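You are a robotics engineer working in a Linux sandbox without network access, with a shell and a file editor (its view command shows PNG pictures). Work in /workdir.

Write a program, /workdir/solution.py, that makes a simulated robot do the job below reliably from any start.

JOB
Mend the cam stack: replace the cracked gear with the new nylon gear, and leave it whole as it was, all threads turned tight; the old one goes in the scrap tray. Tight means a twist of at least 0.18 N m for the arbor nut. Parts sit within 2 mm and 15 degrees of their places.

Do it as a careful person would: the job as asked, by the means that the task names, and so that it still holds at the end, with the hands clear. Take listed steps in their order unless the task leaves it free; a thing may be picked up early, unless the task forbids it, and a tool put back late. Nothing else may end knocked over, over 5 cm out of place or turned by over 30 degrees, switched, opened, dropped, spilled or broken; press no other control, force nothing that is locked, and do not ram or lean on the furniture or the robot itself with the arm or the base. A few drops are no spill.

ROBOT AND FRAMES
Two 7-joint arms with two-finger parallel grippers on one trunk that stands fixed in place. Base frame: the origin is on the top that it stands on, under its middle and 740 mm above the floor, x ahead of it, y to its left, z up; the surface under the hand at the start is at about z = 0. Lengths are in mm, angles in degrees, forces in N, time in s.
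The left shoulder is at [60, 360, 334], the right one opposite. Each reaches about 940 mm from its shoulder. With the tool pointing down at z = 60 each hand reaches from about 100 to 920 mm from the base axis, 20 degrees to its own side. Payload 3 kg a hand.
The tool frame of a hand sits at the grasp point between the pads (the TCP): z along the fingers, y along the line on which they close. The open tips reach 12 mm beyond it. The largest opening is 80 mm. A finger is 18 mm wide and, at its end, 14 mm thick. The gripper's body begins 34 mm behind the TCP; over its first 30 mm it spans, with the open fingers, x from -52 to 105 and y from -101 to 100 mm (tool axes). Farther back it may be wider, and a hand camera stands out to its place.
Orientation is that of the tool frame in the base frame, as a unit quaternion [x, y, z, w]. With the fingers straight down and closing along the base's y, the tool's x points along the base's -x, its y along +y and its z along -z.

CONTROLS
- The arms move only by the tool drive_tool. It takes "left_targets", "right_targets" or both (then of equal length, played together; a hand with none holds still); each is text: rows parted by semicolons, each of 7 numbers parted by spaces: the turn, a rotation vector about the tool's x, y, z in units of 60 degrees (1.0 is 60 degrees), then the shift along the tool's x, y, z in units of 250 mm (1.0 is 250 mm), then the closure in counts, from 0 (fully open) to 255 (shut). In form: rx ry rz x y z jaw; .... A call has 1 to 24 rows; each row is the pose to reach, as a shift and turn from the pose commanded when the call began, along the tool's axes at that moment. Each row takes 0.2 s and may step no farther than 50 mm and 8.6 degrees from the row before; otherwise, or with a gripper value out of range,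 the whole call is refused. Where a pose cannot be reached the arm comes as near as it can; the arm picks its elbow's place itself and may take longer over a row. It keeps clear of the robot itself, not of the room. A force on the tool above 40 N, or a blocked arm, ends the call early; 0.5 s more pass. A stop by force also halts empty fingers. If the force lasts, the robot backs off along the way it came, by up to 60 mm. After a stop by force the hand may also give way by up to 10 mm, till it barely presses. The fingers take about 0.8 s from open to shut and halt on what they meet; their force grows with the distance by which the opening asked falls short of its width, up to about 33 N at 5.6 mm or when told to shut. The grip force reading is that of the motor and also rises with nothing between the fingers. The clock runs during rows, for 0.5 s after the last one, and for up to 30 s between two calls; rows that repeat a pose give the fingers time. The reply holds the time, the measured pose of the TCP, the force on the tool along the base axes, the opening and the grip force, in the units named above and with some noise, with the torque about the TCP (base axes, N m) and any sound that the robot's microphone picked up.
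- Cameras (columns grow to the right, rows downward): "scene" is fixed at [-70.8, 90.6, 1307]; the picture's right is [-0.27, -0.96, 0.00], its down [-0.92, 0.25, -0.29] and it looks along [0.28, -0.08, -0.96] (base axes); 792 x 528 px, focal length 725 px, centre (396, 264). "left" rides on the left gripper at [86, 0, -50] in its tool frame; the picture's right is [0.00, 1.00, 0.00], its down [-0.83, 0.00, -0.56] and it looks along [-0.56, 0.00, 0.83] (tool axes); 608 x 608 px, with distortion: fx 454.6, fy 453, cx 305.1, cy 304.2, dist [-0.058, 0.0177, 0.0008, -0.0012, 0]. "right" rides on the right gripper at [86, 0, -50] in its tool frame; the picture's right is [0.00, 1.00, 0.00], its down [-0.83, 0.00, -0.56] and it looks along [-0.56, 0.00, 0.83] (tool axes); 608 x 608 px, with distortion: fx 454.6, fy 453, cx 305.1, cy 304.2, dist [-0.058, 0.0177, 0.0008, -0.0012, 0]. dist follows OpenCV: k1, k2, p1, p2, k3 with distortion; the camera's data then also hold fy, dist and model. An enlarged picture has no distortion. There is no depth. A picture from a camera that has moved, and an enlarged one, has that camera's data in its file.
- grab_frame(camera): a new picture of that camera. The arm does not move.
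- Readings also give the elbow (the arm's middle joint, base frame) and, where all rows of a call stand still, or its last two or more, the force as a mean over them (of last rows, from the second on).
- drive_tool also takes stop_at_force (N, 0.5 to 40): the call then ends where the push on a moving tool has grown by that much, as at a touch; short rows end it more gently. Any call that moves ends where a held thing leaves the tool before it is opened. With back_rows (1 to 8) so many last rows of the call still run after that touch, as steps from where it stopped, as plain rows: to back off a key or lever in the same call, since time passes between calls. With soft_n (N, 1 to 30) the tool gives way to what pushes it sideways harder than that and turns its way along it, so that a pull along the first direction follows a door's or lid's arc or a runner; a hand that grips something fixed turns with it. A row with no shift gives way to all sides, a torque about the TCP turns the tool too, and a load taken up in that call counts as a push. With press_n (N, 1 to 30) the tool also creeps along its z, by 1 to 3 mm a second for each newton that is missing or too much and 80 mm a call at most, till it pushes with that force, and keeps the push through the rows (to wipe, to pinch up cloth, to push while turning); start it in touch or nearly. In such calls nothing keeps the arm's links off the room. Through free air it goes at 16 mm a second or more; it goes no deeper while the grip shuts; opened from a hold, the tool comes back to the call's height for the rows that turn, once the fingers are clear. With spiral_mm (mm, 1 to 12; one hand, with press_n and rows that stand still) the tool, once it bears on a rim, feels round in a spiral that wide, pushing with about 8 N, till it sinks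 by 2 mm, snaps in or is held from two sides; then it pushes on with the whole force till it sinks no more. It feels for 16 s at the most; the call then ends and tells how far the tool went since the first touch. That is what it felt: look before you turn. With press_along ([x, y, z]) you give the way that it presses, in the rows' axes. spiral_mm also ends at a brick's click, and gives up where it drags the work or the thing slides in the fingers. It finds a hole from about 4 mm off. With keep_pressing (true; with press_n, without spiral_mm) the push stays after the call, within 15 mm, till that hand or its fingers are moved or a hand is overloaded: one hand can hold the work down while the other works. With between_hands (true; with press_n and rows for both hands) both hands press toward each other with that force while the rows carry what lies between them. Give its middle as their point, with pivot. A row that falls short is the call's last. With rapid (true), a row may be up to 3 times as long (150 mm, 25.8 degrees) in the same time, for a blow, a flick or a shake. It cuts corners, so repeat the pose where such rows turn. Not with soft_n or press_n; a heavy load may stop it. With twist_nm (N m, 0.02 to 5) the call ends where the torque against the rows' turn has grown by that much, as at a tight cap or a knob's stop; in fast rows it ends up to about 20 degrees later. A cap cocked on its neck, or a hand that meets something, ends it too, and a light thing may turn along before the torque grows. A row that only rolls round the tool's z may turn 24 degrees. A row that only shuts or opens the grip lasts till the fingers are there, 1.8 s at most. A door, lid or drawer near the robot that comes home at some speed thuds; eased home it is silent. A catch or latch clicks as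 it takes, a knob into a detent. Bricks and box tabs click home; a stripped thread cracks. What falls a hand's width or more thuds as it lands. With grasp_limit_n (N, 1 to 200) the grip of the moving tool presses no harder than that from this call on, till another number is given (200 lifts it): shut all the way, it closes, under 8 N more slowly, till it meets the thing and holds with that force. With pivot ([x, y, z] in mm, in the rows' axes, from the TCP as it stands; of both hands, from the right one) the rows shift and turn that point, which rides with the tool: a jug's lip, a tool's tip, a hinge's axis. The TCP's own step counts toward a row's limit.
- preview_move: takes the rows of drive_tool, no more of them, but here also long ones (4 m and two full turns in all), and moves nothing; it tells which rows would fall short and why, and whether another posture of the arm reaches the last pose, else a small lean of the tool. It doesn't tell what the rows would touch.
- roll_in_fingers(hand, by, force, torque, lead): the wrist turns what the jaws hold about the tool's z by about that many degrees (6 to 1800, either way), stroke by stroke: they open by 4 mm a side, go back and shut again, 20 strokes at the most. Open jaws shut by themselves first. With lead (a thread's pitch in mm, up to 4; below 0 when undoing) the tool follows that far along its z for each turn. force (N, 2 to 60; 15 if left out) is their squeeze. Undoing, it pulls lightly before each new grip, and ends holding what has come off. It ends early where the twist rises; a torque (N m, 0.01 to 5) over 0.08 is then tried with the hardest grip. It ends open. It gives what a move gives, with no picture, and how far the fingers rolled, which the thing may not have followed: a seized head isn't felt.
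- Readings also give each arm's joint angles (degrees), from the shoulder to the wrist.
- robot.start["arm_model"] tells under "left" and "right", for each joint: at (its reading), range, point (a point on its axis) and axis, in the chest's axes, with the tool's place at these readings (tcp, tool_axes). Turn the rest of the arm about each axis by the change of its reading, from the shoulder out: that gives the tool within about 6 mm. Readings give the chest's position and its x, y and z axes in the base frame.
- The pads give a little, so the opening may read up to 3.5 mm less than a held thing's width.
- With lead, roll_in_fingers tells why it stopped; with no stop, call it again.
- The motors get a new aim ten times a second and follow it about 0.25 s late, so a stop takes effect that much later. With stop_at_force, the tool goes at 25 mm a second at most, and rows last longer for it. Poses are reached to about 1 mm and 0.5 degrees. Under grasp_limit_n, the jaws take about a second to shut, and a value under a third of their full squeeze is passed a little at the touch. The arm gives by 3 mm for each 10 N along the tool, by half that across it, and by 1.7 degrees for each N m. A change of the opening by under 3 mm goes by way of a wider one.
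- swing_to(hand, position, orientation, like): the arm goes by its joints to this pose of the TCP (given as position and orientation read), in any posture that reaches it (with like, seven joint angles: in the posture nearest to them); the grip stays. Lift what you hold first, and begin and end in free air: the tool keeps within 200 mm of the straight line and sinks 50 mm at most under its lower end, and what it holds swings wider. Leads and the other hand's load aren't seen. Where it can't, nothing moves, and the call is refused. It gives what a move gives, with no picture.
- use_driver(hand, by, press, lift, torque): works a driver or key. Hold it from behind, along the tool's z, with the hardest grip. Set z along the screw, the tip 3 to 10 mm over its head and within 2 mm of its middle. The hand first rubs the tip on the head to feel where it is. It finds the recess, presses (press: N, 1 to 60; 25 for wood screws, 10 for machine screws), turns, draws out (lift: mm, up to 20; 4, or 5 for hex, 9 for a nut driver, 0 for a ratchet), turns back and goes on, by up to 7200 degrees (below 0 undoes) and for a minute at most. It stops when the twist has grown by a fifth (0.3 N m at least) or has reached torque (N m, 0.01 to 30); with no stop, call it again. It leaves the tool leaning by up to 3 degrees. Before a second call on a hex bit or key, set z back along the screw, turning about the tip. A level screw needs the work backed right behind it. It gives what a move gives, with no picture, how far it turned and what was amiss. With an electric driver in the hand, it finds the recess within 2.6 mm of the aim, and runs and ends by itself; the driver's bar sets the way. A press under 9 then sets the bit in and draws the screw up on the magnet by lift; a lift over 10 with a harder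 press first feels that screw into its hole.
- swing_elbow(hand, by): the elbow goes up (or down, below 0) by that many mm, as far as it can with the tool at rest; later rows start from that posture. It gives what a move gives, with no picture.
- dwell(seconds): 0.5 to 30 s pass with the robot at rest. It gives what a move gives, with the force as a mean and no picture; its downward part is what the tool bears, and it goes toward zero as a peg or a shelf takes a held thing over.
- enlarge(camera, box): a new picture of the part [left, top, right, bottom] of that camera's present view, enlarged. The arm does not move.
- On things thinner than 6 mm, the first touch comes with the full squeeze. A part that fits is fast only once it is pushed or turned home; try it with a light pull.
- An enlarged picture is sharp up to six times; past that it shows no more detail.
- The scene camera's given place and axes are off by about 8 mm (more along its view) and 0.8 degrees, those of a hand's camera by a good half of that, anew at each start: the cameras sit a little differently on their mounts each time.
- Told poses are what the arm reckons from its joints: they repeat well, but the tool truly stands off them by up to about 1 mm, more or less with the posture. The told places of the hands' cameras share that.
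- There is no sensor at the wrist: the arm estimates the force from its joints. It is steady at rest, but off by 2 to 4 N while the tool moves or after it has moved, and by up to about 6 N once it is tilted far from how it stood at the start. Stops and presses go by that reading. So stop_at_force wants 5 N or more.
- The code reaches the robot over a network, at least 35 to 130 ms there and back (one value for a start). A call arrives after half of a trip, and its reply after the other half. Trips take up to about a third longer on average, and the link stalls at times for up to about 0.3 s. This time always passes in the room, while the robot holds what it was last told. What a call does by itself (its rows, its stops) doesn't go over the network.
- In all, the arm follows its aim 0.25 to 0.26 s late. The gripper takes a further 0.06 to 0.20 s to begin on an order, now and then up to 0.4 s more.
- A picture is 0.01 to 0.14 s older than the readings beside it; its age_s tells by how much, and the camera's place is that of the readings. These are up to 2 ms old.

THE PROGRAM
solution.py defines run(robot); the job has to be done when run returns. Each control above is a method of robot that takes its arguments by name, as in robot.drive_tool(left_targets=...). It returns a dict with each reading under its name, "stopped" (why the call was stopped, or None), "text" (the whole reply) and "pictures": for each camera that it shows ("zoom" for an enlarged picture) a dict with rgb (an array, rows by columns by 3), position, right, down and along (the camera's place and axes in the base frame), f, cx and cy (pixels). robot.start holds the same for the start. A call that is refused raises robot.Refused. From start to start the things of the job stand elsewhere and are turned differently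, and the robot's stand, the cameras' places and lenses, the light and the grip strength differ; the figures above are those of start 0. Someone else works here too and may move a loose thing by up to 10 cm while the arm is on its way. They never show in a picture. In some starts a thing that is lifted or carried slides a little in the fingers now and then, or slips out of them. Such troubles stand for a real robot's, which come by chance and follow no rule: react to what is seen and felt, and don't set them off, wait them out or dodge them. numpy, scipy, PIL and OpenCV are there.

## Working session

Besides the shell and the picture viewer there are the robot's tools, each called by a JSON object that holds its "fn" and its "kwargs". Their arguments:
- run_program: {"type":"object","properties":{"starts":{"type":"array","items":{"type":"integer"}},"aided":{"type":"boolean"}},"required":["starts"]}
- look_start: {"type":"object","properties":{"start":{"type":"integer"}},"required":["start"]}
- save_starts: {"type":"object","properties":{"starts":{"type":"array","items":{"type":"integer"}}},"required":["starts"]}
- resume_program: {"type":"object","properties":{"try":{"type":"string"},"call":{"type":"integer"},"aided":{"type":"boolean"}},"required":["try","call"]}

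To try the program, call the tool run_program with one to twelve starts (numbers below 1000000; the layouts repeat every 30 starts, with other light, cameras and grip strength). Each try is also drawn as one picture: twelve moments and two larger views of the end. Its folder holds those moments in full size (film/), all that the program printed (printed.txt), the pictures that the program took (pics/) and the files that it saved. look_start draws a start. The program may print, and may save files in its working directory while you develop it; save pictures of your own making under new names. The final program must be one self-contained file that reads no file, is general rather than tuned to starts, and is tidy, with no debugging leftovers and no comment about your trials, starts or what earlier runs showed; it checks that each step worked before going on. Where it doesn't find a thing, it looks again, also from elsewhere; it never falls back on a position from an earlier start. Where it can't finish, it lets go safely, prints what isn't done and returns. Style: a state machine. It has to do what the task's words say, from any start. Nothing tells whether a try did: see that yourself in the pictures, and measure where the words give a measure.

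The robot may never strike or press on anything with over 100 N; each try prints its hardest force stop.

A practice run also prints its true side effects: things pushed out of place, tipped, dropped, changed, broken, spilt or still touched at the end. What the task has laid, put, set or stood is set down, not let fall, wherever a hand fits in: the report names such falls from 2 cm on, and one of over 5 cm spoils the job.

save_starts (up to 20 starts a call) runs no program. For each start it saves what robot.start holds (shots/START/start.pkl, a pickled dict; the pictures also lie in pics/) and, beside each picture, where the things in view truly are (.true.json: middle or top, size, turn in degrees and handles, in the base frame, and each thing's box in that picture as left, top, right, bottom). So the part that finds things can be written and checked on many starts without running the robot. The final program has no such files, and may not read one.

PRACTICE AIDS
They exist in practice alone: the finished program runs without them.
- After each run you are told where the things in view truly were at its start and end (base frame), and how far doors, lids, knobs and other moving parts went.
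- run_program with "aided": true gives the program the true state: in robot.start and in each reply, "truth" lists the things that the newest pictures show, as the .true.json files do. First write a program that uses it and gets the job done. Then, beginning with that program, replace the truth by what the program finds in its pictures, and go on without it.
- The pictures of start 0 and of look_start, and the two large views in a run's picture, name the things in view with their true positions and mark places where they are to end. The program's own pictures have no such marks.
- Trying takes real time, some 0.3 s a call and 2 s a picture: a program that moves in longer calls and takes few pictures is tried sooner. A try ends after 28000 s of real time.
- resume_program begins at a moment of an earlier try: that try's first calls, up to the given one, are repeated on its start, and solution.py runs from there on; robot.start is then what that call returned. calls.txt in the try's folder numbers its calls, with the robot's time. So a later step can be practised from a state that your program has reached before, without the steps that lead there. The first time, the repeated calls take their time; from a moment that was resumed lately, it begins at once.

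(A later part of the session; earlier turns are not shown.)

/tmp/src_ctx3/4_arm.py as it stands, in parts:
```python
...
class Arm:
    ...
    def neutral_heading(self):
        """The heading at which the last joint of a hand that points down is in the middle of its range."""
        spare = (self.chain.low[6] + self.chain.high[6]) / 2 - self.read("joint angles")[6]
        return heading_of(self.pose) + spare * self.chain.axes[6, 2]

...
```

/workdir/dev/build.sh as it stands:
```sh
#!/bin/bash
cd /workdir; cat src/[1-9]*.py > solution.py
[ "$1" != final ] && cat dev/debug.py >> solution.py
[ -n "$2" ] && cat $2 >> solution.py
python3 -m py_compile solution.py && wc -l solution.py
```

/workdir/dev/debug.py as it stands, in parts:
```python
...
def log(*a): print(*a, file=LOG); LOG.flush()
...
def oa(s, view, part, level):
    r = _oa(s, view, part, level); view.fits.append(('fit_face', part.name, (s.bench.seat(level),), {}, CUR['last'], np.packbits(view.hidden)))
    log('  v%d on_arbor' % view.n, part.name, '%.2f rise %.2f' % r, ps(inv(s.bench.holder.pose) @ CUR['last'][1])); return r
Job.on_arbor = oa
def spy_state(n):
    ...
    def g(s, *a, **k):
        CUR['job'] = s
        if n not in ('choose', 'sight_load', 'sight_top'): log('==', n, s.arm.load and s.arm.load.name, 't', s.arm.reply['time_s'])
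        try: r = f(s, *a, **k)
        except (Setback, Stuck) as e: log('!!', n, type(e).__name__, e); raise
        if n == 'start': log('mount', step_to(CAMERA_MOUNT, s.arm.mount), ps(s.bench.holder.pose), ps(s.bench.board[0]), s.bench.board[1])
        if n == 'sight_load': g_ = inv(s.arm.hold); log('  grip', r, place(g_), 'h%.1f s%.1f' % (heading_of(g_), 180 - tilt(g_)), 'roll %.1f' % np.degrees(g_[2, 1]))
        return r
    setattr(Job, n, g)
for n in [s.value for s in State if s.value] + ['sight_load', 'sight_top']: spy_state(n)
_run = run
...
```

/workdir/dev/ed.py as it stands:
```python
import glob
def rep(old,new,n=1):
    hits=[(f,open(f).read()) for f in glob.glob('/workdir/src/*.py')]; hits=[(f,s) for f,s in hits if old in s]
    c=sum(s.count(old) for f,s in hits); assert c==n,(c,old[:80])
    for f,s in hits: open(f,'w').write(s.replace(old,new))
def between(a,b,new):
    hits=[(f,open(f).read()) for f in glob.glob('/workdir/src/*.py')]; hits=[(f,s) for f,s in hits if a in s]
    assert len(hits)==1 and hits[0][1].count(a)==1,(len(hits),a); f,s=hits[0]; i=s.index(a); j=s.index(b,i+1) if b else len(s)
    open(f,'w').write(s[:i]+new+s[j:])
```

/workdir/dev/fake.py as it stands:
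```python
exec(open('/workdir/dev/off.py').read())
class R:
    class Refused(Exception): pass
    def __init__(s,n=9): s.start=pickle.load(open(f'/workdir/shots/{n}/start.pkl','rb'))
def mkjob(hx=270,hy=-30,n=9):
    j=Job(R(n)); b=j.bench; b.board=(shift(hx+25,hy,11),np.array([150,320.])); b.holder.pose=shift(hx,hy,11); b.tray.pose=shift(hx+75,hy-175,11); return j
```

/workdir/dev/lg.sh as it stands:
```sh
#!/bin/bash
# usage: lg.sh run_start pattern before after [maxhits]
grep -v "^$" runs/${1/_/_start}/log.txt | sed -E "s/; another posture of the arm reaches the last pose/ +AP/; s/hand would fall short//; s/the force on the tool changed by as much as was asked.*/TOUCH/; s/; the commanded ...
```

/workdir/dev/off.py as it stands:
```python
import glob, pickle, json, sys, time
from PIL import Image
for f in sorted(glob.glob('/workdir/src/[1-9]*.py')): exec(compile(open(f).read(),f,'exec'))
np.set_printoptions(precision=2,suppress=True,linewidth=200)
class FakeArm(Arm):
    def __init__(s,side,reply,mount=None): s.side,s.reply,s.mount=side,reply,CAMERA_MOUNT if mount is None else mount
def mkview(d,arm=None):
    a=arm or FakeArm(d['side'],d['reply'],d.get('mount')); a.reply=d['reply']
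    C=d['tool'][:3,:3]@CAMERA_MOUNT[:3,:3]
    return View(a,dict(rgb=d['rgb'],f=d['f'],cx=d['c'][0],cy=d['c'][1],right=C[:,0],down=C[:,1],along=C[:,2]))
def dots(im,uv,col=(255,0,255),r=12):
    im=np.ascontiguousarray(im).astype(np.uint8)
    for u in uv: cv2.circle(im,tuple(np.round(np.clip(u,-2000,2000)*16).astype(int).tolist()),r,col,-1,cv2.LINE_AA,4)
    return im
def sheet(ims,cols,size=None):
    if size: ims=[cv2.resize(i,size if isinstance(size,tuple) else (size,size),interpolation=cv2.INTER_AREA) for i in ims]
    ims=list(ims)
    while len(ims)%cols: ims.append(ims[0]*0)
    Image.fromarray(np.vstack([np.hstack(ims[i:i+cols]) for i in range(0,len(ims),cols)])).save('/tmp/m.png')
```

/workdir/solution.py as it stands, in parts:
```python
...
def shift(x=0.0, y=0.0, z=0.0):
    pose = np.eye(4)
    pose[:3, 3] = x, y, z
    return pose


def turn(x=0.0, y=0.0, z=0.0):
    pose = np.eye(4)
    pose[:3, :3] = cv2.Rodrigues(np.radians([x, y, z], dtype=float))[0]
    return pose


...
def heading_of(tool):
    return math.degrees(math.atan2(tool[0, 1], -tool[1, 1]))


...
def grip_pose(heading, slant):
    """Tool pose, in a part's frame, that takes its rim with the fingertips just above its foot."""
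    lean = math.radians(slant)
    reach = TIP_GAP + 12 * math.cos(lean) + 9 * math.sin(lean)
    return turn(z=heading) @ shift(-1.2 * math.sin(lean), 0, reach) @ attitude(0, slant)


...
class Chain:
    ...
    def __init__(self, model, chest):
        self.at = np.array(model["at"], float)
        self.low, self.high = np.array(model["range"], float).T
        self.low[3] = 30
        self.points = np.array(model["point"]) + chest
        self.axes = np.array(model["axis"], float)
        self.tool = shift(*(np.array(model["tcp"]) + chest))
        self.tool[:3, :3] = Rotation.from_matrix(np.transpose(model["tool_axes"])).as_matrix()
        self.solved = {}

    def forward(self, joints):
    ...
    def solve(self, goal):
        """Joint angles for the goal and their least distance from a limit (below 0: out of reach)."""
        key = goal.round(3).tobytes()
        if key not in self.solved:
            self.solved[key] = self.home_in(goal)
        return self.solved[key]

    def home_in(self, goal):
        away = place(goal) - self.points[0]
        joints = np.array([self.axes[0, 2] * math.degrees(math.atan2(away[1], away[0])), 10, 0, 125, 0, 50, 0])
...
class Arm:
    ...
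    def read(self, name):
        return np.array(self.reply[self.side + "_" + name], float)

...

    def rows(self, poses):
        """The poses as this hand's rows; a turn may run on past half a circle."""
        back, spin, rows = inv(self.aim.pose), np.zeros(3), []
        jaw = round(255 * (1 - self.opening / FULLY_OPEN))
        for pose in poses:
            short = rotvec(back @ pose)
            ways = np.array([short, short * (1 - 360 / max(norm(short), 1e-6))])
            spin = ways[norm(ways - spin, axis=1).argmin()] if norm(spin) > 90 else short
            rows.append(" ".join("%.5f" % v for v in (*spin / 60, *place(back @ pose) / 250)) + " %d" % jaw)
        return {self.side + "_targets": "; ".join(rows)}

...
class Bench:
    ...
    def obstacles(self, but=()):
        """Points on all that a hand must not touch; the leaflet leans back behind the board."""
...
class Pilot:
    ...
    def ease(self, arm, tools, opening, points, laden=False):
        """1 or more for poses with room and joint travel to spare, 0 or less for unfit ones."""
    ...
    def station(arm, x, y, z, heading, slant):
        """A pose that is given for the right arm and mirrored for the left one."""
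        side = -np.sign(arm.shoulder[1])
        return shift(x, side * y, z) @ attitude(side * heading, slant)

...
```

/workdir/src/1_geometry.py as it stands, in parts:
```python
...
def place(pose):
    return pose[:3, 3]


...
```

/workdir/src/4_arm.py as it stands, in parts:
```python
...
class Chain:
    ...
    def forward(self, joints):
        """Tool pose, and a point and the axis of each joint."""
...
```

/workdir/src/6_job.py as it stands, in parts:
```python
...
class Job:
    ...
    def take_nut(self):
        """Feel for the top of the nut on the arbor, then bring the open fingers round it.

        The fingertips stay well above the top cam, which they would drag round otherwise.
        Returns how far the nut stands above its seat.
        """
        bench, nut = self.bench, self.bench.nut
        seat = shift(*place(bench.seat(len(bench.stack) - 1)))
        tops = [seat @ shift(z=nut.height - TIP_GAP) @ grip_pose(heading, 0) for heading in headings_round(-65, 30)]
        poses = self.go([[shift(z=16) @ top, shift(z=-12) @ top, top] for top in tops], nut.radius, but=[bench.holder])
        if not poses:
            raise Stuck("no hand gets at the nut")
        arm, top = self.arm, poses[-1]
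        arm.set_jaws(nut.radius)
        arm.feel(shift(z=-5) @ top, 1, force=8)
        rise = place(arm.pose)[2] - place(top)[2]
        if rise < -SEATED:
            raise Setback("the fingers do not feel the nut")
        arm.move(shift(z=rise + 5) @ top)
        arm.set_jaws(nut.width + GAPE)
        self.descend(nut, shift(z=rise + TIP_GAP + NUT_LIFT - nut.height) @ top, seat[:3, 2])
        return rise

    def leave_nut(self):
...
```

```bash
cd /workdir && grep -n "def handy_ways\|def turn_over\|def appraise\|def by_shape\|GREYS\|neutral_heading\|top_rise\|self.tight\|NUT_SEAT" src/*.py; cat > /tmp/e.py <<'E'
exec(open('/workdir/dev/ed.py').read())
between('''    def neutral_heading(self):''','''    def rows(self''','')
rep('''NUT_SEAT = 84.0
''','')
rep('''(below 0: out of reach)."""
        away =''','''(below 0: out of reach)."""
        key = goal.round(3).tobytes()
        if key not in self.solved:
            self.solved[key] = self.home_in(goal)
        return self.solved[key]

    def home_in(self, goal):
        away =''')
rep('''        self.tool[:3, :3] = Rotation.from_matrix(np.transpose(model["tool_axes"])).as_matrix()
''','''        self.tool[:3, :3] = Rotation.from_matrix(np.transpose(model["tool_axes"])).as_matrix()
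        self.solved = {}
''')
E
python3 /tmp/e.py && dev/build.sh && python3 -m pyflakes solution.py 2>/dev/null | head
cat > /tmp/t.py <<'E'
exec(open('/workdir/dev/fake.py').read())
j=mkjob(270,120); pts=j.bench.obstacles()
for M in [(400,-10,350,90,90),(350,-10,330,90,90),(450,-10,380,90,90),(400,-10,300,90,90)]:
  for roll in (45,-45):
    for giver,taker in (j.arms,j.arms[::-1]):
        part=j.bench.cams[0]; hold=inv(part.overturn@grip_pose(20,0))
        offer=j.pilot.station(giver,*M)@turn(z=roll)
        grips=[offer@hold@grip_pose(heading_of(inv(hold))+a,0) for a in (90,-90)]
        grip=max(grips,key=lambda t:t[2,0])
        print(M,roll,giver.side,*[(a.chain.solve(t)[0].round(),round(a.chain.solve(t)[1]),round(j.pilot.ease(a,[t],60,pts),1)) for a,t in ((giver,offer),(taker,grip),(taker,grip@shift(z=-70)))], round(offer[:3,1]@grip[:3,1],2))
E
python3 /tmp/t.py | sed 's/array//g; s/np.float64//g; s/  */ /g; s/\.,/,/g'
```

```text
src/2_models.py:114:NUT_SEAT = 84.0
src/3_vision.py:317:    def by_shape(self, part, allowed):
src/4_arm.py:99:    def neutral_heading(self):
src/6_job.py:257:    def handy_ways(self, part, spots):
src/6_job.py:372:    def appraise(self):
src/6_job.py:483:    def turn_over(self):
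1735 solution.py
(400, -10, 350, 90, 90) 45 right (([ 26, -13, 0, 153, 111, 73, 82.]), 21, (1.2)) (([ 27, -13, 0, 152, 111, 73, -8.]), 22, (1.3)) (([ 15, -17, 0, 157, 102, 80, -6.]), 17, (0.9)) -0.0
(400, -10, 350, 90, 90) 45 left (([ 27, -13, 0, 153, 111, 73, -8.]), 21, (1.2)) (([ 27, -13, 0, 152, 111, 73, 82.]), 22, (1.3)) (([ 15, -17, 0, 157, 102, 80, 84.]), 17, (0.9)) -0.0
(400, -10, 350, 90, 90) -45 right (([ 26, -13, 0, 153, 111, 73, -8.]), 21, (1.2)) (([ 27, -13, 0, 152, 111, 73, 82.]), 22, (1.3)) (([ 15, -17, 0, 157, 102, 80, 84.]), 17, (0.9)) -0.0
(400, -10, 350, 90, 90) -45 left (([ 27, -13, 0, 153, 111, 73, 82.]), 21, (1.2)) (([ 27, -13, 0, 152, 111, 73, -8.]), 22, (1.3)) (([ 15, -17, 0, 157, 102, 80, -6.]), 17, (0.9)) -0.0
(350, -10, 330, 90, 90) 45 right (([ 31, -18, 0, 161, 115, 72, 78.]), 13, (0.7)) (([ 31, -17, 0, 160, 116, 72, -12.]), 14, (0.7)) (([ 18, -23, 0, 166, 104, 79, -9.]), 8, (0.3)) -0.0
(350, -10, 330, 90, 90) 45 left (([ 31, -17, 0, 160, 115, 72, -12.]), 14, (0.7)) (([ 31, -17, 0, 160, 116, 72, 78.]), 14, (0.7)) (([ 18, -23, 0, 166, 104, 79, 81.]), 8, (0.3)) -0.0
(350, -10, 330, 90, 90) -45 right (([ 31, -17, 0, 160, 115, 72, -12.]), 14, (0.7)) (([ 31, -17, 0, 160, 116, 72, 78.]), 14, (0.7)) (([ 18, -23, 0, 166, 104, 79, 81.]), 8, (0.3)) -0.0
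(350, -10, 330, 90, 90) -45 left (([ 31, -18, 0, 161, 115, 72, 78.]), 13, (0.7)) (([ 31, -17, 0, 160, 116, 72, -12.]), 14, (0.7)) (([ 18, -23, 0, 166, 104, 79, -9.]), 8, (0.3)) -0.0
(450, -10, 380, 90, 90) 45 right (([ 23, -9, 0, 144, 107, 74, 87.]), 30, (1.8)) (([ 24, -9, 0, 144, 107, 73, -3.]), 30, (1.9)) (([ 13, -13, 0, 148, 99, 81, -1.]), 26, (1.5)) -0.0
(450, -10, 380, 90, 90) 45 left (([ 23, -9, 0, 144, 107, 74, -3.]), 30, (1.8)) (([ 24, -9, 0, 144, 107, 73, 87.]), 30, (1.9)) (([ 13, -13, 0, 148, 99, 81, 89.]), 26, (1.5)) -0.0
(450, -10, 380, 90, 90) -45 right (([ 23, -9, 0, 144, 107, 74, -3.]), 30, (1.8)) (([ 24, -9, 0, 144, 107, 73, 87.]), 30, (1.9)) (([ 13, -13, 0, 148, 99, 81, 89.]), 26, (1.5)) -0.0
(450, -10, 380, 90, 90) -45 left (([ 23, -9, 0, 144, 107, 74, 87.]), 30, (1.8)) (([ 24, -9, 0, 144, 107, 73, -3.]), 30, (1.9)) (([ 13, -13, 0, 148, 99, 81, -1.]), 26, (1.5)) -0.0
(400, -10, 300, 90, 90) 45 right (([ 26, -5, 0, 153, 112, 77, 75.]), 21, (1.2)) (([ 26, -5, 0, 152, 113, 76, -15.]), 22, (1.3)) (([ 15, -9, 0, 157, 103, 82, -14.]), 17, (0.9)) -0.0
(400, -10, 300, 90, 90) 45 left (([ 26, -5, 0, 153, 112, 77, -15.]), 21, (1.2)) (([ 26, -5, 0, 153, 113, 76, 75.]), 21, (1.2)) (([ 15, -9, 0, 157, 102, 82, 76.]), 17, (0.9)) -0.0
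(400, -10, 300, 90, 90) -45 right (([ 26, -5, 0, 153, 112, 77, -15.]), 21, (1.2)) (([ 26, -5, 0, 153, 113, 76, 75.]), 21, (1.2)) (([ 15, -9, 0, 157, 103, 82, 76.]), 17, (0.9)) -0.0
(400, -10, 300, 90, 90) -45 left (([ 26, -5, 0, 153, 112, 76, 75.]), 21, (1.2)) (([ 26, -5, 0, 153, 113, 76, -15.]), 21, (1.2)) (([ 15, -9, 0, 157, 102, 82, -14.]), 17, (0.9)) -0.0
```

```bash
cd /workdir && sed -i 's/^MEETING = .*/MEETING = (400, -10, 270, 90, 90)/' src/6_job.py && python3 - <<'E'
s=open('/workdir/dev/debug.py').read()
s=s.replace("'%.2f rise %.2f' % r,","'%.2f rise %.2f' % (r[0], r[1][2, 3]),")
s=s.replace("        return r\n    setattr(Job, n, g)","        if n == 'take_nut': log('  nut rise %.1f' % r)\n        return r\n    setattr(Job, n, g)")
s=s.replace("('choose', 'sight_load', 'sight_top')","('choose', 'sight_load', 'sight_top', 'take_nut')").replace("['sight_load', 'sight_top']","['sight_load', 'sight_top', 'take_nut']")
open('/workdir/dev/debug.py','w').write(s)
E
dev/build.sh
```

```text
1736 solution.py
```

{"fn": "run_program", "kwargs": {"starts": [1,2,7,11,12,8], "aided": true}}

```text
start 1: the program ran to its end; ended at 1049 s after 471 calls; force stops 0; side effects: none; picture: runs/019_start1/film.png
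truly, at the start (base frame, mm): nylon gear middle [273.0, -148.0, 20.0], turned -54.0 degrees; pattern cam middle [320.0, 70.0, 56.0], turned -90.0 degrees; pattern cam middle [320.0, 70.0, 67.0], turned -90.0 degrees; pattern cam middle [320.0, 70.0, 78.0], turned -90.0 degrees; pattern cam middle [320.0, 70.0, 89.0], turned -90.0 degrees; arbor nut middle [320.0, 70.0, 102.0], turned -90.0 degrees; cracked gear middle [320.0, 70.0, 42.0], turned -90.0 degrees; cams scrap top [395.0, -105.0, 15.0], turned -90.0 degrees; cam stack leaflet middle [619.0, 5.0, 133.0], turned -90.0 degrees; cam arbor holder middle [320.0, 70.0, 59.0], turned -90.0 degrees; scrap tray middle [395.0, -105.0, 20.0], turned -90.0 degrees; cam stack job board middle [345.0, 70.0, 6.0], turned -90.0 degrees
truly, at the end (base frame, mm): nylon gear middle [319.0, 69.0, 42.0], turned -90.0 degrees; pattern cam middle [320.0, 70.0, 56.0], turned -90.0 degrees; pattern cam middle [320.0, 70.0, 67.0], turned -91.0 degrees; pattern cam middle [319.0, 70.0, 78.0], turned -90.0 degrees; pattern cam middle [319.0, 69.0, 89.0], turned -91.0 degrees; arbor nut middle [320.0, 70.0, 102.0], turned 124.0 degrees; cracked gear middle [395.0, -105.0, 24.0], turned -90.0 degrees; cams scrap top [395.0, -105.0, 15.0], turned -90.0 degrees
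Done: the stack stands on the nylon gear, its nut is tight, and the cracked gear is in the tray.
cpu 47

start 2: the program ran to its end; ended at 962 s after 433 calls; force stops 0; side effects: none; picture: runs/019_start2/film.png
truly, at the start (base frame, mm): nylon gear middle [202.0, -228.0, 20.0], turned 45.0 degrees; pattern cam middle [320.0, -30.0, 56.0], turned -90.0 degrees; pattern cam middle [320.0, -30.0, 67.0], turned -90.0 degrees; pattern cam middle [320.0, -30.0, 78.0], turned -90.0 degrees; pattern cam middle [320.0, -30.0, 89.0], turned -90.0 degrees; arbor nut middle [320.0, -30.0, 102.0], turned -90.0 degrees; cracked gear middle [320.0, -30.0, 42.0], turned -90.0 degrees; cams scrap top [395.0, -205.0, 15.0], turned -90.0 degrees; cam stack leaflet middle [615.0, -30.0, 133.0], turned -90.0 degrees; cam stack job board middle [345.0, -30.0, 6.0], turned -90.0 degrees; cam arbor holder middle [320.0, -30.0, 59.0], turned -90.0 degrees; scrap tray middle [395.0, -205.0, 20.0], turned -90.0 degrees
truly, at the end (base frame, mm): nylon gear middle [319.0, -30.0, 42.0], turned -90.0 degrees; pattern cam middle [320.0, -30.0, 56.0], turned -91.0 degrees; pattern cam middle [320.0, -30.0, 67.0], turned -91.0 degrees; pattern cam middle [320.0, -30.0, 78.0], turned -91.0 degrees; pattern cam middle [319.0, -30.0, 89.0], turned -91.0 degrees; arbor nut middle [320.0, -30.0, 102.0], turned 126.0 degrees; cracked gear middle [395.0, -205.0, 24.0], turned -90.0 degrees; cams scrap top [395.0, -205.0, 15.0], turned -90.0 degrees
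Done: the stack stands on the nylon gear, its nut is tight, and the cracked gear is in the tray.
cpu 50

start 7: the program ran to its end; ended at 1004 s after 412 calls; force stops 0; side effects: none; picture: runs/019_start7/film.png
truly, at the start (base frame, mm): pattern cam middle [320.0, 70.0, 56.0], turned -90.0 degrees; pattern cam middle [320.0, 70.0, 67.0], turned -90.0 degrees; pattern cam middle [320.0, 70.0, 78.0], turned -90.0 degrees; pattern cam middle [320.0, 70.0, 89.0], turned -90.0 degrees; arbor nut middle [320.0, 70.0, 102.0], turned -90.0 degrees; cracked gear middle [320.0, 70.0, 42.0], turned -90.0 degrees; cams scrap top [356.0, -105.0, 15.0], turned -56.0 degrees; cam stack leaflet middle [617.0, 63.0, 133.0], turned -90.0 degrees; cam arbor holder middle [320.0, 70.0, 59.0], turned -90.0 degrees; cam stack job board middle [345.0, 70.0, 6.0], turned -90.0 degrees
truly, at the end (base frame, mm): nylon gear middle [319.0, 70.0, 42.0], turned -90.0 degrees; pattern cam middle [319.0, 70.0, 56.0], turned -90.0 degrees; pattern cam middle [319.0, 70.0, 67.0], turned -90.0 degrees; pattern cam middle [319.0, 70.0, 78.0], turned -91.0 degrees; pattern cam middle [319.0, 70.0, 89.0], turned -91.0 degrees; arbor nut middle [320.0, 70.0, 102.0], turned 136.0 degrees; cracked gear middle [353.0, -104.0, 24.0], turned -75.0 degrees; cams scrap top [356.0, -105.0, 15.0], turned -56.0 degrees
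Done: the stack stands on the nylon gear, its nut is tight, and the cracked gear is in the tray.
cpu 42

start 11: the program ran to its end; ended at 1007 s after 454 calls; force stops 0; side effects: none; picture: runs/019_start11/film.png
truly, at the start (base frame, mm): nylon gear middle [237.0, -121.0, 20.0], turned 45.0 degrees; pattern cam middle [320.0, 70.0, 56.0], turned -90.0 degrees; pattern cam middle [320.0, 70.0, 67.0], turned -90.0 degrees; pattern cam middle [320.0, 70.0, 78.0], turned -90.0 degrees; pattern cam middle [320.0, 70.0, 89.0], turned -90.0 degrees; arbor nut middle [320.0, 70.0, 102.0], turned -90.0 degrees; cracked gear middle [320.0, 70.0, 42.0], turned -90.0 degrees; cams scrap top [352.0, -109.0, 15.0], turned -71.0 degrees; cam stack leaflet middle [615.0, 74.0, 133.0], turned -88.0 degrees; scrap tray middle [352.0, -109.0, 20.0], turned -71.0 degrees
truly, at the end (base frame, mm): nylon gear middle [319.0, 69.0, 42.0], turned -91.0 degrees; pattern cam middle [320.0, 69.0, 56.0], turned -91.0 degrees; pattern cam middle [320.0, 69.0, 67.0], turned -91.0 degrees; pattern cam middle [320.0, 69.0, 78.0], turned -91.0 degrees; pattern cam middle [319.0, 69.0, 89.0], turned -91.0 degrees; arbor nut middle [320.0, 69.0, 102.0], turned -144.0 degrees; cracked gear middle [350.0, -107.0, 24.0], turned -90.0 degrees; cams scrap top [352.0, -109.0, 15.0], turned -71.0 degrees
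Done: the stack stands on the nylon gear, its nut is tight, and the cracked gear is in the tray.
cpu 46

start 12: the program ran to its end; ended at 822 s after 404 calls; force stops 0; side effects: none; picture: runs/019_start12/film.png
truly, at the start (base frame, mm): nylon gear middle [151.0, -103.0, 20.0], turned 91.0 degrees; pattern cam middle [270.0, 70.0, 56.0], turned -90.0 degrees; pattern cam middle [270.0, 70.0, 67.0], turned -90.0 degrees; pattern cam middle [270.0, 70.0, 78.0], turned -90.0 degrees; pattern cam middle [270.0, 70.0, 89.0], turned -90.0 degrees; arbor nut middle [270.0, 70.0, 102.0], turned -90.0 degrees; cracked gear middle [270.0, 70.0, 42.0], turned -90.0 degrees; cams scrap top [345.0, -105.0, 15.0], turned -90.0 degrees; cam stack leaflet middle [565.0, 78.0, 133.0], turned -91.0 degrees; cam stack job board middle [295.0, 70.0, 6.0], turned -90.0 degrees
truly, at the end (base frame, mm): nylon gear middle [270.0, 70.0, 42.0], turned -90.0 degrees; pattern cam middle [269.0, 70.0, 57.0], turned -90.0 degrees; pattern cam middle [269.0, 70.0, 68.0], turned -90.0 degrees; pattern cam middle [269.0, 70.0, 79.0], turned -90.0 degrees; pattern cam middle [269.0, 70.0, 90.0], turned -90.0 degrees; arbor nut middle [355.0, 146.0, 19.0], turned -109.0 degrees; cracked gear middle [345.0, -104.0, 24.0], turned -90.0 degrees; cams scrap top [345.0, -105.0, 15.0], turned -90.0 degrees
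Setback: the arbor nut slipped out of the fingers
Setback: the green cam is not where it was
Setback: the green cam slipped out of the fingers
Cannot go on: no hand gets at the arbor nut
Not done: the arbor nut is not tight on the mended stack.
cpu 62

start 8: the program ran to its end; ended at 1066 s after 466 calls; force stops 0; side effects: none; picture: runs/019_start8/film.png
truly, at the start (base frame, mm): nylon gear middle [149.0, -39.0, 20.0], turned 48.0 degrees; pattern cam middle [270.0, 120.0, 56.0], turned -90.0 degrees; pattern cam middle [270.0, 120.0, 67.0], turned -90.0 degrees; pattern cam middle [270.0, 120.0, 78.0], turned -90.0 degrees; pattern cam middle [270.0, 120.0, 89.0], turned -90.0 degrees; arbor nut middle [270.0, 120.0, 102.0], turned -90.0 degrees; cracked gear middle [270.0, 120.0, 42.0], turned -90.0 degrees; cams scrap top [277.0, -74.0, 15.0], turned -33.0 degrees; cam stack leaflet middle [570.0, 140.0, 133.0], turned -89.0 degrees; cam arbor holder middle [270.0, 120.0, 59.0], turned -90.0 degrees; cam stack job board middle [295.0, 120.0, 6.0], turned -90.0 degrees
truly, at the end (base frame, mm): nylon gear middle [268.0, 119.0, 42.0], turned -90.0 degrees; pattern cam middle [269.0, 119.0, 56.0], turned -90.0 degrees; pattern cam middle [269.0, 119.0, 67.0], turned -90.0 degrees; pattern cam middle [268.0, 119.0, 78.0], turned -90.0 degrees; pattern cam middle [268.0, 119.0, 89.0], turned -90.0 degrees; arbor nut middle [269.0, 119.0, 102.0], turned 126.0 degrees; cracked gear middle [274.0, -74.0, 24.0], turned -90.0 degrees; cams scrap top [277.0, -74.0, 15.0], turned -33.0 degrees
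Setback: the fingers met something beside the red cam
Done: the stack stands on the nylon gear, its nut is tight, and the cracked gear is in the tray.
cpu 49
```

```bash
cd /workdir && cat > dev/st.sh <<'E'
#!/bin/bash
for s in "$@"; do echo "#### $s"; grep -E "^(==|!!)" runs/${s/_/_start}/log.txt | grep -v "== appraise" | awk '{printf "%s|", $0}' | sed -E 's/== //g; s/ None//g; s/ t ([0-9]+)\.[0-9]+/ \1/g; s/ cam//g; s/arbor //g; s/ gear//g' | cut -c1-1500; echo; done
E
chmod +x dev/st.sh; dev/st.sh 019_12 019_8 019_1 019_11; dev/lg.sh 019_12 'nut slipped' 14 18 | cut -c1-170; dev/lg.sh 019_12 'no hand gets' 8 2| cut -c1-170; dev/lg.sh 019_8 'fingers met' 8 14| cut -c1-170
```

```text
#### 019_12
start 0|unscrew 25|park nut 260|!! park Setback the nut slipped out of the fingers|recover 277|search 280|lift_off 295|park black 305|lift_off 329|park green 341|lift_off 373|park blue 385|lift_off 416|park red 428|lift_off 457|scrap cracked 470|fetch 483|mount nylon 499|fetch 526|mount red 542|fetch 567|mount blue 585|fetch 611|!! fetch Setback the green is not where it was|recover 620|search 626|fetch 651|park green 670|fetch 686|mount green 697|!! mount Setback the green slipped out of the fingers|recover 701|search 704|fetch 731|mount green 748|fetch 774|mount black 786|fetch 807|!! fetch Stuck no hand gets at the nut|give_up 807|recover 807|retire 812|report 822|

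#### 019_8
start 0|unscrew 24|park nut 271|lift_off 308|park black 319|lift_off 340|park green 352|lift_off 383|park blue 394|lift_off 422|park red 434|lift_off 454|scrap cracked 467|fetch 480|park nylon 492|fetch 509|mount nylon 525|fetch 548|park red 559|fetch 572|park red 582|fetch 594|!! fetch Setback the fingers met something beside the red|recover 600|fetch 607|mount red 617|fetch 638|mount blue 653|fetch 677|mount green 694|fetch 719|mount black 730|fetch 750|mount nut 761|screw_down 775|tighten 986|inspect 1048|retire 1057|report 1065|

#### 019_1
start 0|unscrew 23|park nut 258|lift_off 294|park black 304|lift_off 325|park green 335|lift_off 356|park blue 367|lift_off 397|park red 409|lift_off 436|scrap cracked 449|fetch 461|park nylon 487|fetch 505|mount nylon 532|fetch 557|mount red 572|park red 581|fetch 600|mount red 610|fetch 634|mount blue 650|fetch 676|mount green 687|fetch 707|mount black 718|fetch 737|mount nut 747|screw_down 763|tighten 971|inspect 1032|retire 1040|report 1048|

#### 019_11
start 0|unscrew 23|park nut 259|lift_off 288|park black 299|lift_off 322|park green 333|lift_off 353|park blue 364|lift_off 394|park red 405|lift_off 433|scrap cracked 445|fetch 457|park nylon 482|fetch 501|mount nylon 528|fetch 551|mount red 565|fetch 590|mount blue 605|fetch 630|mount green 641|fetch 659|mount black 670|fetch 690|mount nut 707|screw_down 728|tighten 935|inspect 991|retire 1000|report 1007|

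 drive r t205.5  [269.3 69.3 137.7] h-64.9 s0.3 F [1.8 0.6 -0.3] w 43.7 q [25 10 38 142 -13 31 -42]  
 drive r t207.1 S8 [269.1 69.8 120.7] h-64.8 s0.2 F [0.7 0.0 0.0] w 43.7 q [26 13 36 142 -17 28 -39]  
 drive r t208.2 S8 [269.3 69.7 118.1] h-64.8 s0.2 F [1.1 0.0 0.6] w 43.7 q [26 14 36 142 -17 28 -39]  
 nut rise 6.3
 roll_ r t257.2 {'by': -810 'forc': 30 'lead': -1.25} [269.5 68.8 125.0] h114.9 s0.5 F [2.0 0.2 -0.7] w 26.9 q [-9 31 69 139 -49 40 -197] it has come off its thread and i
 drive r t258.3  [269.5 68.8 125.0] h114.9 s0.5 F [1.8 0.1 -0.5] w 26.9 q [-9 31 69 139 -49 40 -197]  
 drive r t259.1 S9 [269.5 68.7 126.9] h114.9 s0.5 F [1.7 0.3 -0.8] w 26.9 q [-10 31 70 139 -48 40 -197]  
 drive r t260.2  [269.4 68.7 143.8] h114.9 s0.5 F [1.3 0.1 -1.4] w 26.9 q [-14 30 74 139 -46 41 -199]  
 v11 fit_part arbor nut 0.72 (269.4 69.0 126.3 y114.9 t0.5) 0.2s
 grip True [-0.26 -0.01 17.55] h0.0 s0.2 roll -0.0
== park arbor nut t 260.2
 swing r t269.8 {'by': 200} [269.3 68.6 144.5] h114.9 s0.5 F [2.0 -0.2 -1.2] w 26.9 q [-9 23 70 140 -37 37 -205]  ['right hand out of reach approached as far as the arm c
 drive r t274.9  [338.2 132.1 143.9] h-39.0 s0.1 F [1.3 -1.4 -2.0] w 26.9 q [26 23 34 124 -20 39 -66]  
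 drive r t277.5  [368.2 160.4 144.0] h-109.0 s0.4 F [1.4 -0.4 0.2] w 0.0 q [39 26 21 115 -14 42 -3] stopped in row 10 (right hand): the held thing left the tool ['heard: 
!! park Setback the arbor nut slipped out of the fingers
== recover None t 277.5
 drive r t278.8  [368.2 160.4 143.9] h-109.0 s0.4 F [1.5 -0.4 0.2] w 8.2 q [39 26 21 115 -14 42 -3]  
 drive r t280.2 S15 [368.1 160.1 163.8] h-109.0 s0.3 F [1.5 1.4 0.4] w 8.2 q [38 24 22 115 -12 44 -4]  
== search None t 280.2
 swing r t281.2 {'by': 200} [368.0 160.1 163.7] h-109.0 s0.2 F [1.5 1.4 0.4] w 8.2 q [38 24 22 115 -12 44 -4]  ['right hand out of reach approached as far as the arm can:
 drive r t286.9  [268.5 69.9 157.5] h-0.1 s40.0 F [0.5 0.5 -1.1] w 80.0 q [40 7 32 143 -73 44 -47]  
 v12 fit_level arbor holder 0.81 (268.3 69.3 10.6 y-0.2 t0.0) 0.0s
 v12 on_arbor arbor nut 0.13 rise -2.08 (2.1 0.2 81.9 y-0.0 t0.0)
 drive r t290.7  [369.7 -170.0 340.2] h-20.1 s14.0 F [1.2 0.2 0.3] w 80.0 q [40 -38 -3 155 -17 56 -115]  
 v14 fit_part arbor nut 0.21 (308.5 99.3 15.8 y-0.0 t0.0) 0.3s
 v15 fit_part arbor nut 0.68 (351.9 152.8 3.9 y0.0 t0.0) 0.3s
== appraise None t 290.7
 drive r t295.4  [267.4 69.1 157.0] h-0.1 s39.9 F [1.4 0.0 -0.7] w 80.0 q [36 7 36 143 -73 44 -47]  
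 v16 fit_level arbor holder 0.81 (268.4 69.6 10.4 y-0.2 t0.0) 0.0s
 v16 on_arbor red cam 0.47 rise 0.14 (0.3 0.3 73.1 y0.2 t0.0)
 v16 on_arbor blue cam 0.46 rise 0.01 (0.2 0.3 73.0 y0.1 t0.0)
 v16 on_arbor green cam 0.51 rise 0.87 (0.5 0.3 73.9 y0.0 t0.0)
 v16 on_arbor black cam 0.91 rise 0.13 (0.3 0.3 73.1 y0.0 t0.0)
 drive r t802.1 S7 [267.6 69.8 100.8] h-6.4 s40.1 F [0.8 -0.5 1.2] w 45.6 q [87 16 -14 140 -68 38 -40]  
 drive r t803.4  [267.5 69.5 99.9] h-6.5 s40.0 F [0.6 -0.1 -2.0] w 53.4 q [87 16 -14 140 -69 38 -39]  
 drive r t805.1  [267.7 69.3 151.1] h-6.5 s40.0 F [-1.0 -0.5 -2.4] w 53.4 q [86 8 -13 142 -64 42 -46]  
== appraise None t 805.1
 drive r t807.0  [267.8 69.3 157.1] h-0.1 s40.1 F [0.1 -0.6 -1.0] w 79.6 q [85 6 -14 143 -69 40 -49]  
 v81 fit_level arbor holder 0.81 (268.5 69.5 10.4 y-0.2 t0.0) 0.0s
 v81 on_arbor black cam 0.91 rise 0.31 (-0.0 0.1 73.3 y0.0 t0.0)
== fetch None t 807.0
!! fetch Stuck no hand gets at the arbor nut
== give_up None t 807.0
== recover None t 807.0
 drive r t594.4  [375.0 319.9 87.0] h29.7 s40.5 F [1.7 -1.0 -1.3] w 54.5 q [71 47 -8 93 -69 18 -79]  ['the right forearm leant on something up to 8 N']
 v43 fit_part red cam 0.98 (374.0 321.0 11.3 y30.1 t0.1) 0.3s
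== fetch None t 594.4
 swing r t595.8 {'by': 200} [374.9 320.0 86.9] h29.7 s40.5 F [1.5 -1.0 -1.5] w 54.5 q [71 47 -8 93 -69 18 -79]  ['right hand out of reach approached as far as the arm can
 drive r t597.6  [373.2 320.5 83.1] h30.2 s40.1 F [2.5 -0.9 -0.8] w 61.5 q [71 47 -7 93 -68 19 -80]  
 v44 fit_part red cam 0.98 (374.1 321.1 11.2 y30.1 t0.0) 0.3s
 drive r t599.1  [373.0 320.8 42.6] h30.1 s40.1 F [3.1 -0.3 -1.0] w 61.5 q [72 52 -9 89 -71 18 -76]  
 drive r t600.6 S8 [372.8 321.4 33.9] h30.1 s40.1 F [1.9 -0.2 0.0] w 61.5 q [72 54 -9 88 -72 17 -76] stopped in row 4 (right hand): the arm was blocked ['the right forear
!! fetch Setback the fingers met something beside the red cam
== recover None t 600.6
 drive r t601.9  [372.8 321.5 33.9] h30.1 s40.1 F [1.9 0.1 0.2] w 69.5 q [72 54 -9 88 -72 17 -76]  ['stops so far: 1']
 drive r t606.7 S15 [372.9 321.0 137.1] h30.1 s40.1 F [2.5 0.3 -2.1] w 69.5 q [68 41 -4 96 -65 22 -87]  ['stops so far: 1']
 drive r t607.9 S15 [373.2 320.8 152.3] h30.1 s40.1 F [2.1 -0.1 -2.4] w 69.5 q [68 39 -3 96 -64 23 -88]  ['stops so far: 1']
== fetch None t 607.9
 drive r t610.3  [373.9 321.2 82.4] h30.1 s40.1 F [1.5 -1.9 0.1] w 61.5 q [70 47 -6 92 -70 20 -80]  ['stops so far: 1']
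 v45 fit_part red cam 0.98 (374.2 321.2 11.2 y30.1 t0.1) 0.3s
 drive r t611.9  [373.6 320.6 42.8] h30.1 s40.1 F [2.1 -0.1 -1.1] w 61.5 q [71 52 -8 89 -72 18 -76]  ['stops so far: 1']
 drive r t613.3 S8 [373.9 322.0 33.3] h30.1 s40.2 F [0.7 -0.8 -0.3] w 61.5 q [71 54 -8 88 -73 18 -75]  ['the right forearm leant on something up to 10 N' 'stops so far: 1
 drive r t614.3 S8 [374.3 323.2 32.5] h30.2 s40.4 F [1.9 0.0 -1.6] w 61.5 q [71 54 -8 88 -73 18 -75]  ['the right forearm leant on something up to 19 N' 'stops so far: 1'
 drive r t615.7  [372.9 324.0 32.7] h30.4 s40.2 F [1.5 -0.3 -0.2] w 45.5 q [71 54 -8 88 -73 17 -75]  ['the right forearm leant on something up to 20 N' 'stops so far: 1']
 drive r t617.4  [372.9 320.8 62.9] h30.2 s39.8 F [1.3 -1.1 -2.3] w 45.5 q [70 50 -6 91 -71 19 -78]  ['the right forearm leant on something up to 17 N' 'stops so far: 1']
 v46 fit_part red cam 0.92 (371.7 320.4 41.6 y30.6 t0.9) 0.2s
 grip True [ 1.16  0.04 21.3 ] h-0.2 s40.2 roll 0.6
```

```bash
cd /workdir && for s in 1 11 8; do echo "## $s"; grep -E "nut rise|roll_|'twis'" runs/019_start$s/log.txt | sed -E "s/\{'by': ([-0-9]+)[^}]*\}/by\1/; s/q \[[^]]*\]//; s/,//g; s/^ +//" | cut -c1-200; done
```

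```text
## 1
nut rise 0.5
roll_ r t103.6 by-810 [319.5 69.6 114.3] h25.1 s0.6 F [0.5 0.3 0.7] Tz 0.07 w 41.9   ['fingers rolled: -810.0' 'strokes: 6']
nut rise 3.1
roll_ r t187.4 by-810 [320.3 69.9 117.7] h25.5 s0.3 F [0.1 0.3 -0.7] Tz 0.29 w 41.8   ['fingers rolled: -810.0' 'strokes: 6']
nut rise 6.0
roll_ r t256.2 by-810 [320.4 69.1 124.1] h105.1 s0.6 F [-0.3 -0.2 -0.7] Tz 0.02 w 26.7  it has come off its thread and is still held ['fingers rolled: -710.0' 'strokes: 5']
nut rise 8.1
roll_ r t830.2 by810 [320.0 69.9 116.7] h-155.4 s0.5 F [0.1 -0.6 0.1] Tz -0.1 w 42.1   ['fingers rolled: 810.0' 'strokes: 6']
nut rise 5.1
roll_ r t901.0 by810 [319.8 69.4 114.7] h-155.9 s0.0 F [0.3 -0.4 -0.5] Tz 0.41 w 41.9   ['fingers rolled: 810.0' 'strokes: 6']
nut rise 2.2
roll_ r t969.0 by810 [320.3 69.3 111.9] h-38.2 s0.0 F [1.0 -0.1 0.2] Tz 0.23 w 42.1  the twist at the wrist rose to the torque asked for ['fingers rolled: 563.0' 'strokes: 6']
nut rise 0.5
drive r t994.1 {'twis': 0.6} [319.5 69.1 112.4] h-109.8 s0.3 F [0.4 1.6 0.3] Tz 0.35 w 26.9   
drive r t1004.6 {'twis': 0.6} [319.8 69.4 112.4] h-110.0 s0.1 F [0.5 0.8 0.8] Tz 0.34 w 26.9   
drive r t1014.4 {'twis': 0.6} [319.9 69.2 112.4] h-109.8 s0.3 F [-0.2 0.4 0.6] Tz 0.14 w 26.9   
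roll_ r t1030.4 by180 [319.7 69.6 112.0] h-70.2 s0.2 F [-0.8 -0.4 -0.4] Tz 0.1 w 41.9  the twist at the wrist rose to the torque asked for ['fingers rolled: 2.0' 'strokes: 2']
## 11
nut rise 0.1
roll_ r t103.8 by-810 [319.6 70.1 116.6] h25.4 s0.3 F [0.7 0.7 -0.7] Tz 0.17 w 41.9   ['fingers rolled: -810.0' 'strokes: 6']
nut rise 2.8
roll_ r t188.1 by-810 [319.0 69.9 118.9] h24.5 s0.9 F [0.0 1.4 0.2] Tz 0.08 w 41.9   ['fingers rolled: -810.0' 'strokes: 6']
nut rise 5.6
roll_ r t256.8 by-810 [319.0 69.5 124.0] h105.4 s0.2 F [-0.7 1.3 -2.4] Tz 0.12 w 27.1  it has come off its thread and is still held ['fingers rolled: -710.0' 'strokes: 5']
nut rise 8.0
roll_ r t795.2 by810 [319.6 69.9 117.3] h-154.8 s0.7 F [0.3 -0.8 -2.2] Tz 0.14 w 42.2   ['fingers rolled: 810.0' 'strokes: 6']
nut rise 5.3
roll_ r t865.0 by810 [319.5 70.1 115.2] h-155.5 s0.6 F [-0.4 -0.1 0.5] Tz 0.28 w 41.9   ['fingers rolled: 810.0' 'strokes: 6']
nut rise 2.6
roll_ r t933.0 by810 [319.8 69.7 112.1] h-36.6 s0.3 F [0.0 -0.4 0.0] Tz 0.05 w 41.9  the twist at the wrist rose to the torque asked for ['fingers rolled: 563.0' 'strokes: 6']
nut rise 0.4
drive r t954.6 {'twis': 0.6} [319.2 69.8 111.9] h-87.2 s0.2 F [2.0 0.2 -1.0] Tz 0.22 w 27.1  stopped in row 9 (right hand): the torque grew by the amount asked; the commanded pose is now the measured 
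drive r t963.0 {'twis': 0.6} [319.8 69.5 112.4] h-109.8 s0.2 F [4.1 0.8 0.1] Tz 0.31 w 27.1   
drive r t973.3 {'twis': 0.6} [319.7 69.8 112.4] h-109.6 s0.0 F [3.7 0.1 -0.5] Tz 0.3 w 27.1   
roll_ r t989.2 by180 [318.9 70.3 112.1] h-68.0 s0.1 F [-0.4 1.1 -0.1] Tz 0.2 w 41.9  the twist at the wrist rose to the torque asked for ['fingers rolled: 2.0' 'strokes: 2']
## 8
nut rise 0.4
roll_ r t114.9 by-810 [269.5 119.8 115.4] h24.2 s0.3 F [0.5 1.0 -1.5] Tz 0.12 w 42.0   ['fingers rolled: -810.0' 'strokes: 7']
nut rise 3.2
roll_ r t199.5 by-810 [269.3 119.9 118.9] h25.0 s0.6 F [1.4 1.6 -1.0] Tz 0.01 w 42.0   ['fingers rolled: -810.0' 'strokes: 6']
nut rise 6.1
roll_ r t268.7 by-810 [269.3 119.6 125.0] h115.2 s0.6 F [2.0 0.9 -3.3] Tz 0.06 w 27.0  it has come off its thread and is still held ['fingers rolled: -720.0' 'strokes: 5']
nut rise 8.4
roll_ r t844.2 by810 [268.4 119.1 117.4] h-155.4 s0.6 F [0.1 1.2 -1.3] Tz 0.01 w 42.2   ['stops so far: 1' 'fingers rolled: 810.0' 'strokes: 6']
nut rise 5.1
roll_ r t916.4 by810 [268.9 119.1 114.5] h-154.8 s0.6 F [0.2 0.6 -1.7] Tz -0.17 w 42.1   ['stops so far: 1' 'fingers rolled: 810.0' 'strokes: 6']
nut rise 2.5
roll_ r t983.6 by810 [268.8 119.2 111.9] h-82.5 s0.1 F [1.5 1.5 -0.4] Tz -0.03 w 42.1  the twist at the wrist rose to the torque asked for ['stops so far: 1' 'fingers rolled: 543.0' 'strokes: 6']
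nut rise 0.5
drive r t1008.5 {'twis': 0.6} [268.6 118.8 112.5] h-109.6 s0.1 F [1.1 1.9 -1.9] Tz 0.32 w 26.9   ['stops so far: 1']
drive r t1018.6 {'twis': 0.6} [268.7 119.0 112.3] h-109.5 s0.2 F [0.7 1.7 -0.7] Tz 0.21 w 26.9   ['stops so far: 1']
drive r t1029.3 {'twis': 0.6} [268.6 119.0 112.3] h-109.5 s0.2 F [1.3 1.4 -1.4] Tz 0.25 w 26.9   ['stops so far: 1']
roll_ r t1045.4 by180 [268.5 119.2 112.0] h-68.0 s0.1 F [-0.5 1.5 -1.9] Tz -0.1 w 41.9  the twist at the wrist rose to the torque asked for ['stops so far: 1' 'fingers rolled: 1.0' 'strokes: 2']
```

```bash
cd /workdir && grep -c "leant" runs/01[3-9]_*/log.txt | grep -v ":0"; dev/lg.sh 019_8 '== fetch None t 548' 0 36 | cut -c1-150 | grep -v " S[78] "; cat > /tmp/t.py <<'E'
exec(open('/workdir/dev/fake.py').read())
j=mkjob(270,120,8); a=j.arms[0]
for q in ([72,54,-9,88,-72,17,-76],[72,52,-9,89,-71,18,-76]):
    T,P,A=a.chain.forward(np.array(q,float)); print(place(T),P[3],P[4],P[5],P[6],A[4],A[5])
    z=A[4]*np.sign(A[4]@(P[5]-P[3])); y=A[5]; x=np.cross(y,z)
    for p in ([270,120,107],[270,120,51]): print('  local',np.array([x,y,z])@(np.array(p)-P[5]))
    print(A[4]@(P[5]-P[3]))
a=j.arms[1]; T,P,A=a.chain.forward(a.chain.at); print(A[4]@(P[5]-P[3]),A[5]); a=j.arms[0]; T,P,A=a.chain.forward(a.chain.at); print(A[5])
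E
python3 /tmp/t.py; python3 -c "
from PIL import Image
import glob
f=sorted(glob.glob('/workdir/runs/019_start8/film/*'));print(f)
"
```

```text
runs/015_start2/log.txt:14
runs/015_start7/log.txt:7
runs/019_start8/log.txt:22
== fetch None t 548.2
 drive r t552.4  [374.0 320.4 83.0] h30.5 s40.0 F [0.7 1.3 -1.3] w 62.0 q [70 47 -6 92 -69 19 -80]  
 v38 fit_part red cam 0.98 (375.0 320.1 11.2 y30.2 t0.1) 0.3s
 drive r t554.0  [374.7 319.8 42.6] h30.5 s40.0 F [1.4 -1.3 -0.8] w 62.0 q [71 52 -8 89 -72 18 -76]  
 drive r t557.8  [377.6 320.7 33.0] h30.0 s40.5 F [1.8 0.4 3.6] w 45.0 q [71 54 -9 88 -73 18 -75]  ['the right forearm leant on something up to 22 N']
 drive r t559.5  [374.2 319.6 62.6] h30.1 s40.0 F [1.1 1.7 -2.0] w 45.0 q [72 50 -8 91 -70 18 -79]  ['the right forearm leant on something up to 14 N'
 v39 fit_part red cam 0.93 (372.0 318.4 40.6 y30.3 t0.5) 0.2s
 grip True [ 2.38 -0.16 22.06] h0.0 s40.4 roll 0.0
== park red cam t 559.5
 swing r t562.9 {'by': 200} [374.2 319.7 62.5] h30.1 s40.0 F [1.0 1.9 -2.2] w 45.0 q [72 50 -8 91 -70 18 -79]  ['right hand out of reach approached as
 drive r t564.5  [376.2 321.0 88.4] h30.3 s40.5 F [1.7 0.1 -0.7] w 45.0 q [71 47 -7 93 -69 19 -81]  
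 drive r t566.2  [375.3 321.0 54.1] h30.3 s40.5 F [1.4 -0.9 0.1] w 45.0 q [72 51 -9 90 -71 18 -77]  
 drive r t571.0  [376.5 321.2 33.4] h30.2 s40.8 F [1.2 0.0 -0.1] w 54.0 q [72 54 -10 88 -73 17 -74]  ['the right forearm leant on something up to 13 N
 drive r t572.7  [376.3 321.0 87.1] h30.3 s40.6 F [1.0 1.4 -1.3] w 54.0 q [71 47 -7 92 -69 19 -80]  ['the right forearm leant on something up to 9 N']
 v40 fit_part red cam 0.98 (373.9 320.6 11.1 y30.4 t0.1) 0.3s
== fetch None t 572.7
 drive r t575.0  [373.2 320.7 82.8] h30.3 s40.0 F [2.2 -0.9 -1.3] w 62.0 q [71 47 -7 92 -69 19 -80]  
 v41 fit_part red cam 0.98 (373.8 320.7 11.2 y30.3 t0.1) 0.3s
 drive r t576.5  [373.4 320.8 42.9] h30.3 s40.0 F [1.9 -0.7 -1.4] w 62.0 q [72 52 -8 89 -72 18 -76]  
 drive r t580.7  [372.5 323.8 33.7] h30.3 s40.5 F [2.9 0.2 2.6] w 45.5 q [72 54 -9 88 -72 17 -74]  ['the right forearm leant on something up to 22 N']
 drive r t582.3  [372.8 320.4 62.9] h30.3 s40.1 F [0.5 0.2 -1.0] w 45.5 q [71 50 -7 91 -71 19 -78]  ['the right forearm leant on something up to 18 N'
 v42 fit_part red cam 0.93 (372.2 319.7 40.5 y30.8 t1.1) 0.1s
 grip True [ 0.78 -0.16 22.37] h-0.4 s40.4 roll -0.9
== park red cam t 582.3
 drive r t586.5  [374.7 319.4 88.4] h29.4 s40.1 F [1.9 0.5 -2.8] w 45.5 q [70 46 -6 93 -69 19 -80]  
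 drive r t588.1  [374.5 320.2 54.7] h29.7 s40.5 F [2.0 -0.1 -0.8] w 45.5 q [72 51 -10 90 -71 17 -75]  
 drive r t592.8  [374.5 321.1 33.5] h29.7 s40.7 F [1.0 -0.9 -0.4] w 54.5 q [73 54 -11 88 -72 16 -73]  ['the right forearm leant on something up to 9 N
 drive r t594.4  [375.0 319.9 87.0] h29.7 s40.5 F [1.7 -1.0 -1.3] w 54.5 q [71 47 -8 93 -69 18 -79]  ['the right forearm leant on something up to 8 N'
 v43 fit_part red cam 0.98 (374.0 321.0 11.3 y30.1 t0.1) 0.3s
[371.62 323.16  33.51] [166.09 -75.37 453.93] [315.04 190.2  205.89] [315.04 190.2  205.89] [316.25 290.15 109.95] [ 0.34  0.53 -0.78] [-0.51 -0.59 -0.62]
  local [ 13.73 126.28  24.55]
  local [ 17.64 161.24  68.12]
383.98751
[376.17 323.8   51.42] [164.74 -79.52 464.46] [315.23 189.97 221.63] [315.23 189.97 221.63] [319.57 291.2  127.14] [ 0.34  0.54 -0.77] [-0.52 -0.57 -0.63]
  local [ 17.84 136.27  34.56]
  local [ 22.79 171.83  77.54]
383.98750999999993
-383.97188 [ 0.16  0.99 -0.  ]
[-0.44  0.9   0.  ]
['/workdir/runs/019_start8/film/00_0s.png', '/workdir/runs/019_start8/film/01_18s.png', '/workdir/runs/019_start8/film/02_41s.png', '/workdir/runs/019_start8/film/03_131s.png', '/workdir/runs/019_start8/film/04_269s.png', '/workdir/runs/019_start8/film/05_341s.png', '/workdir/runs/019_start8/film/06_406s.png', '/workdir/runs/019_start8/film/07_502s.png', '/workdir/runs/019_start8/film/08_590s.png', '/workdir/runs/019_start8/film/09_694s.png', '/workdir/runs/019_start8/film/10_916s.png', '/workdir/runs/019_start8/film/11_1066s.png']
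```

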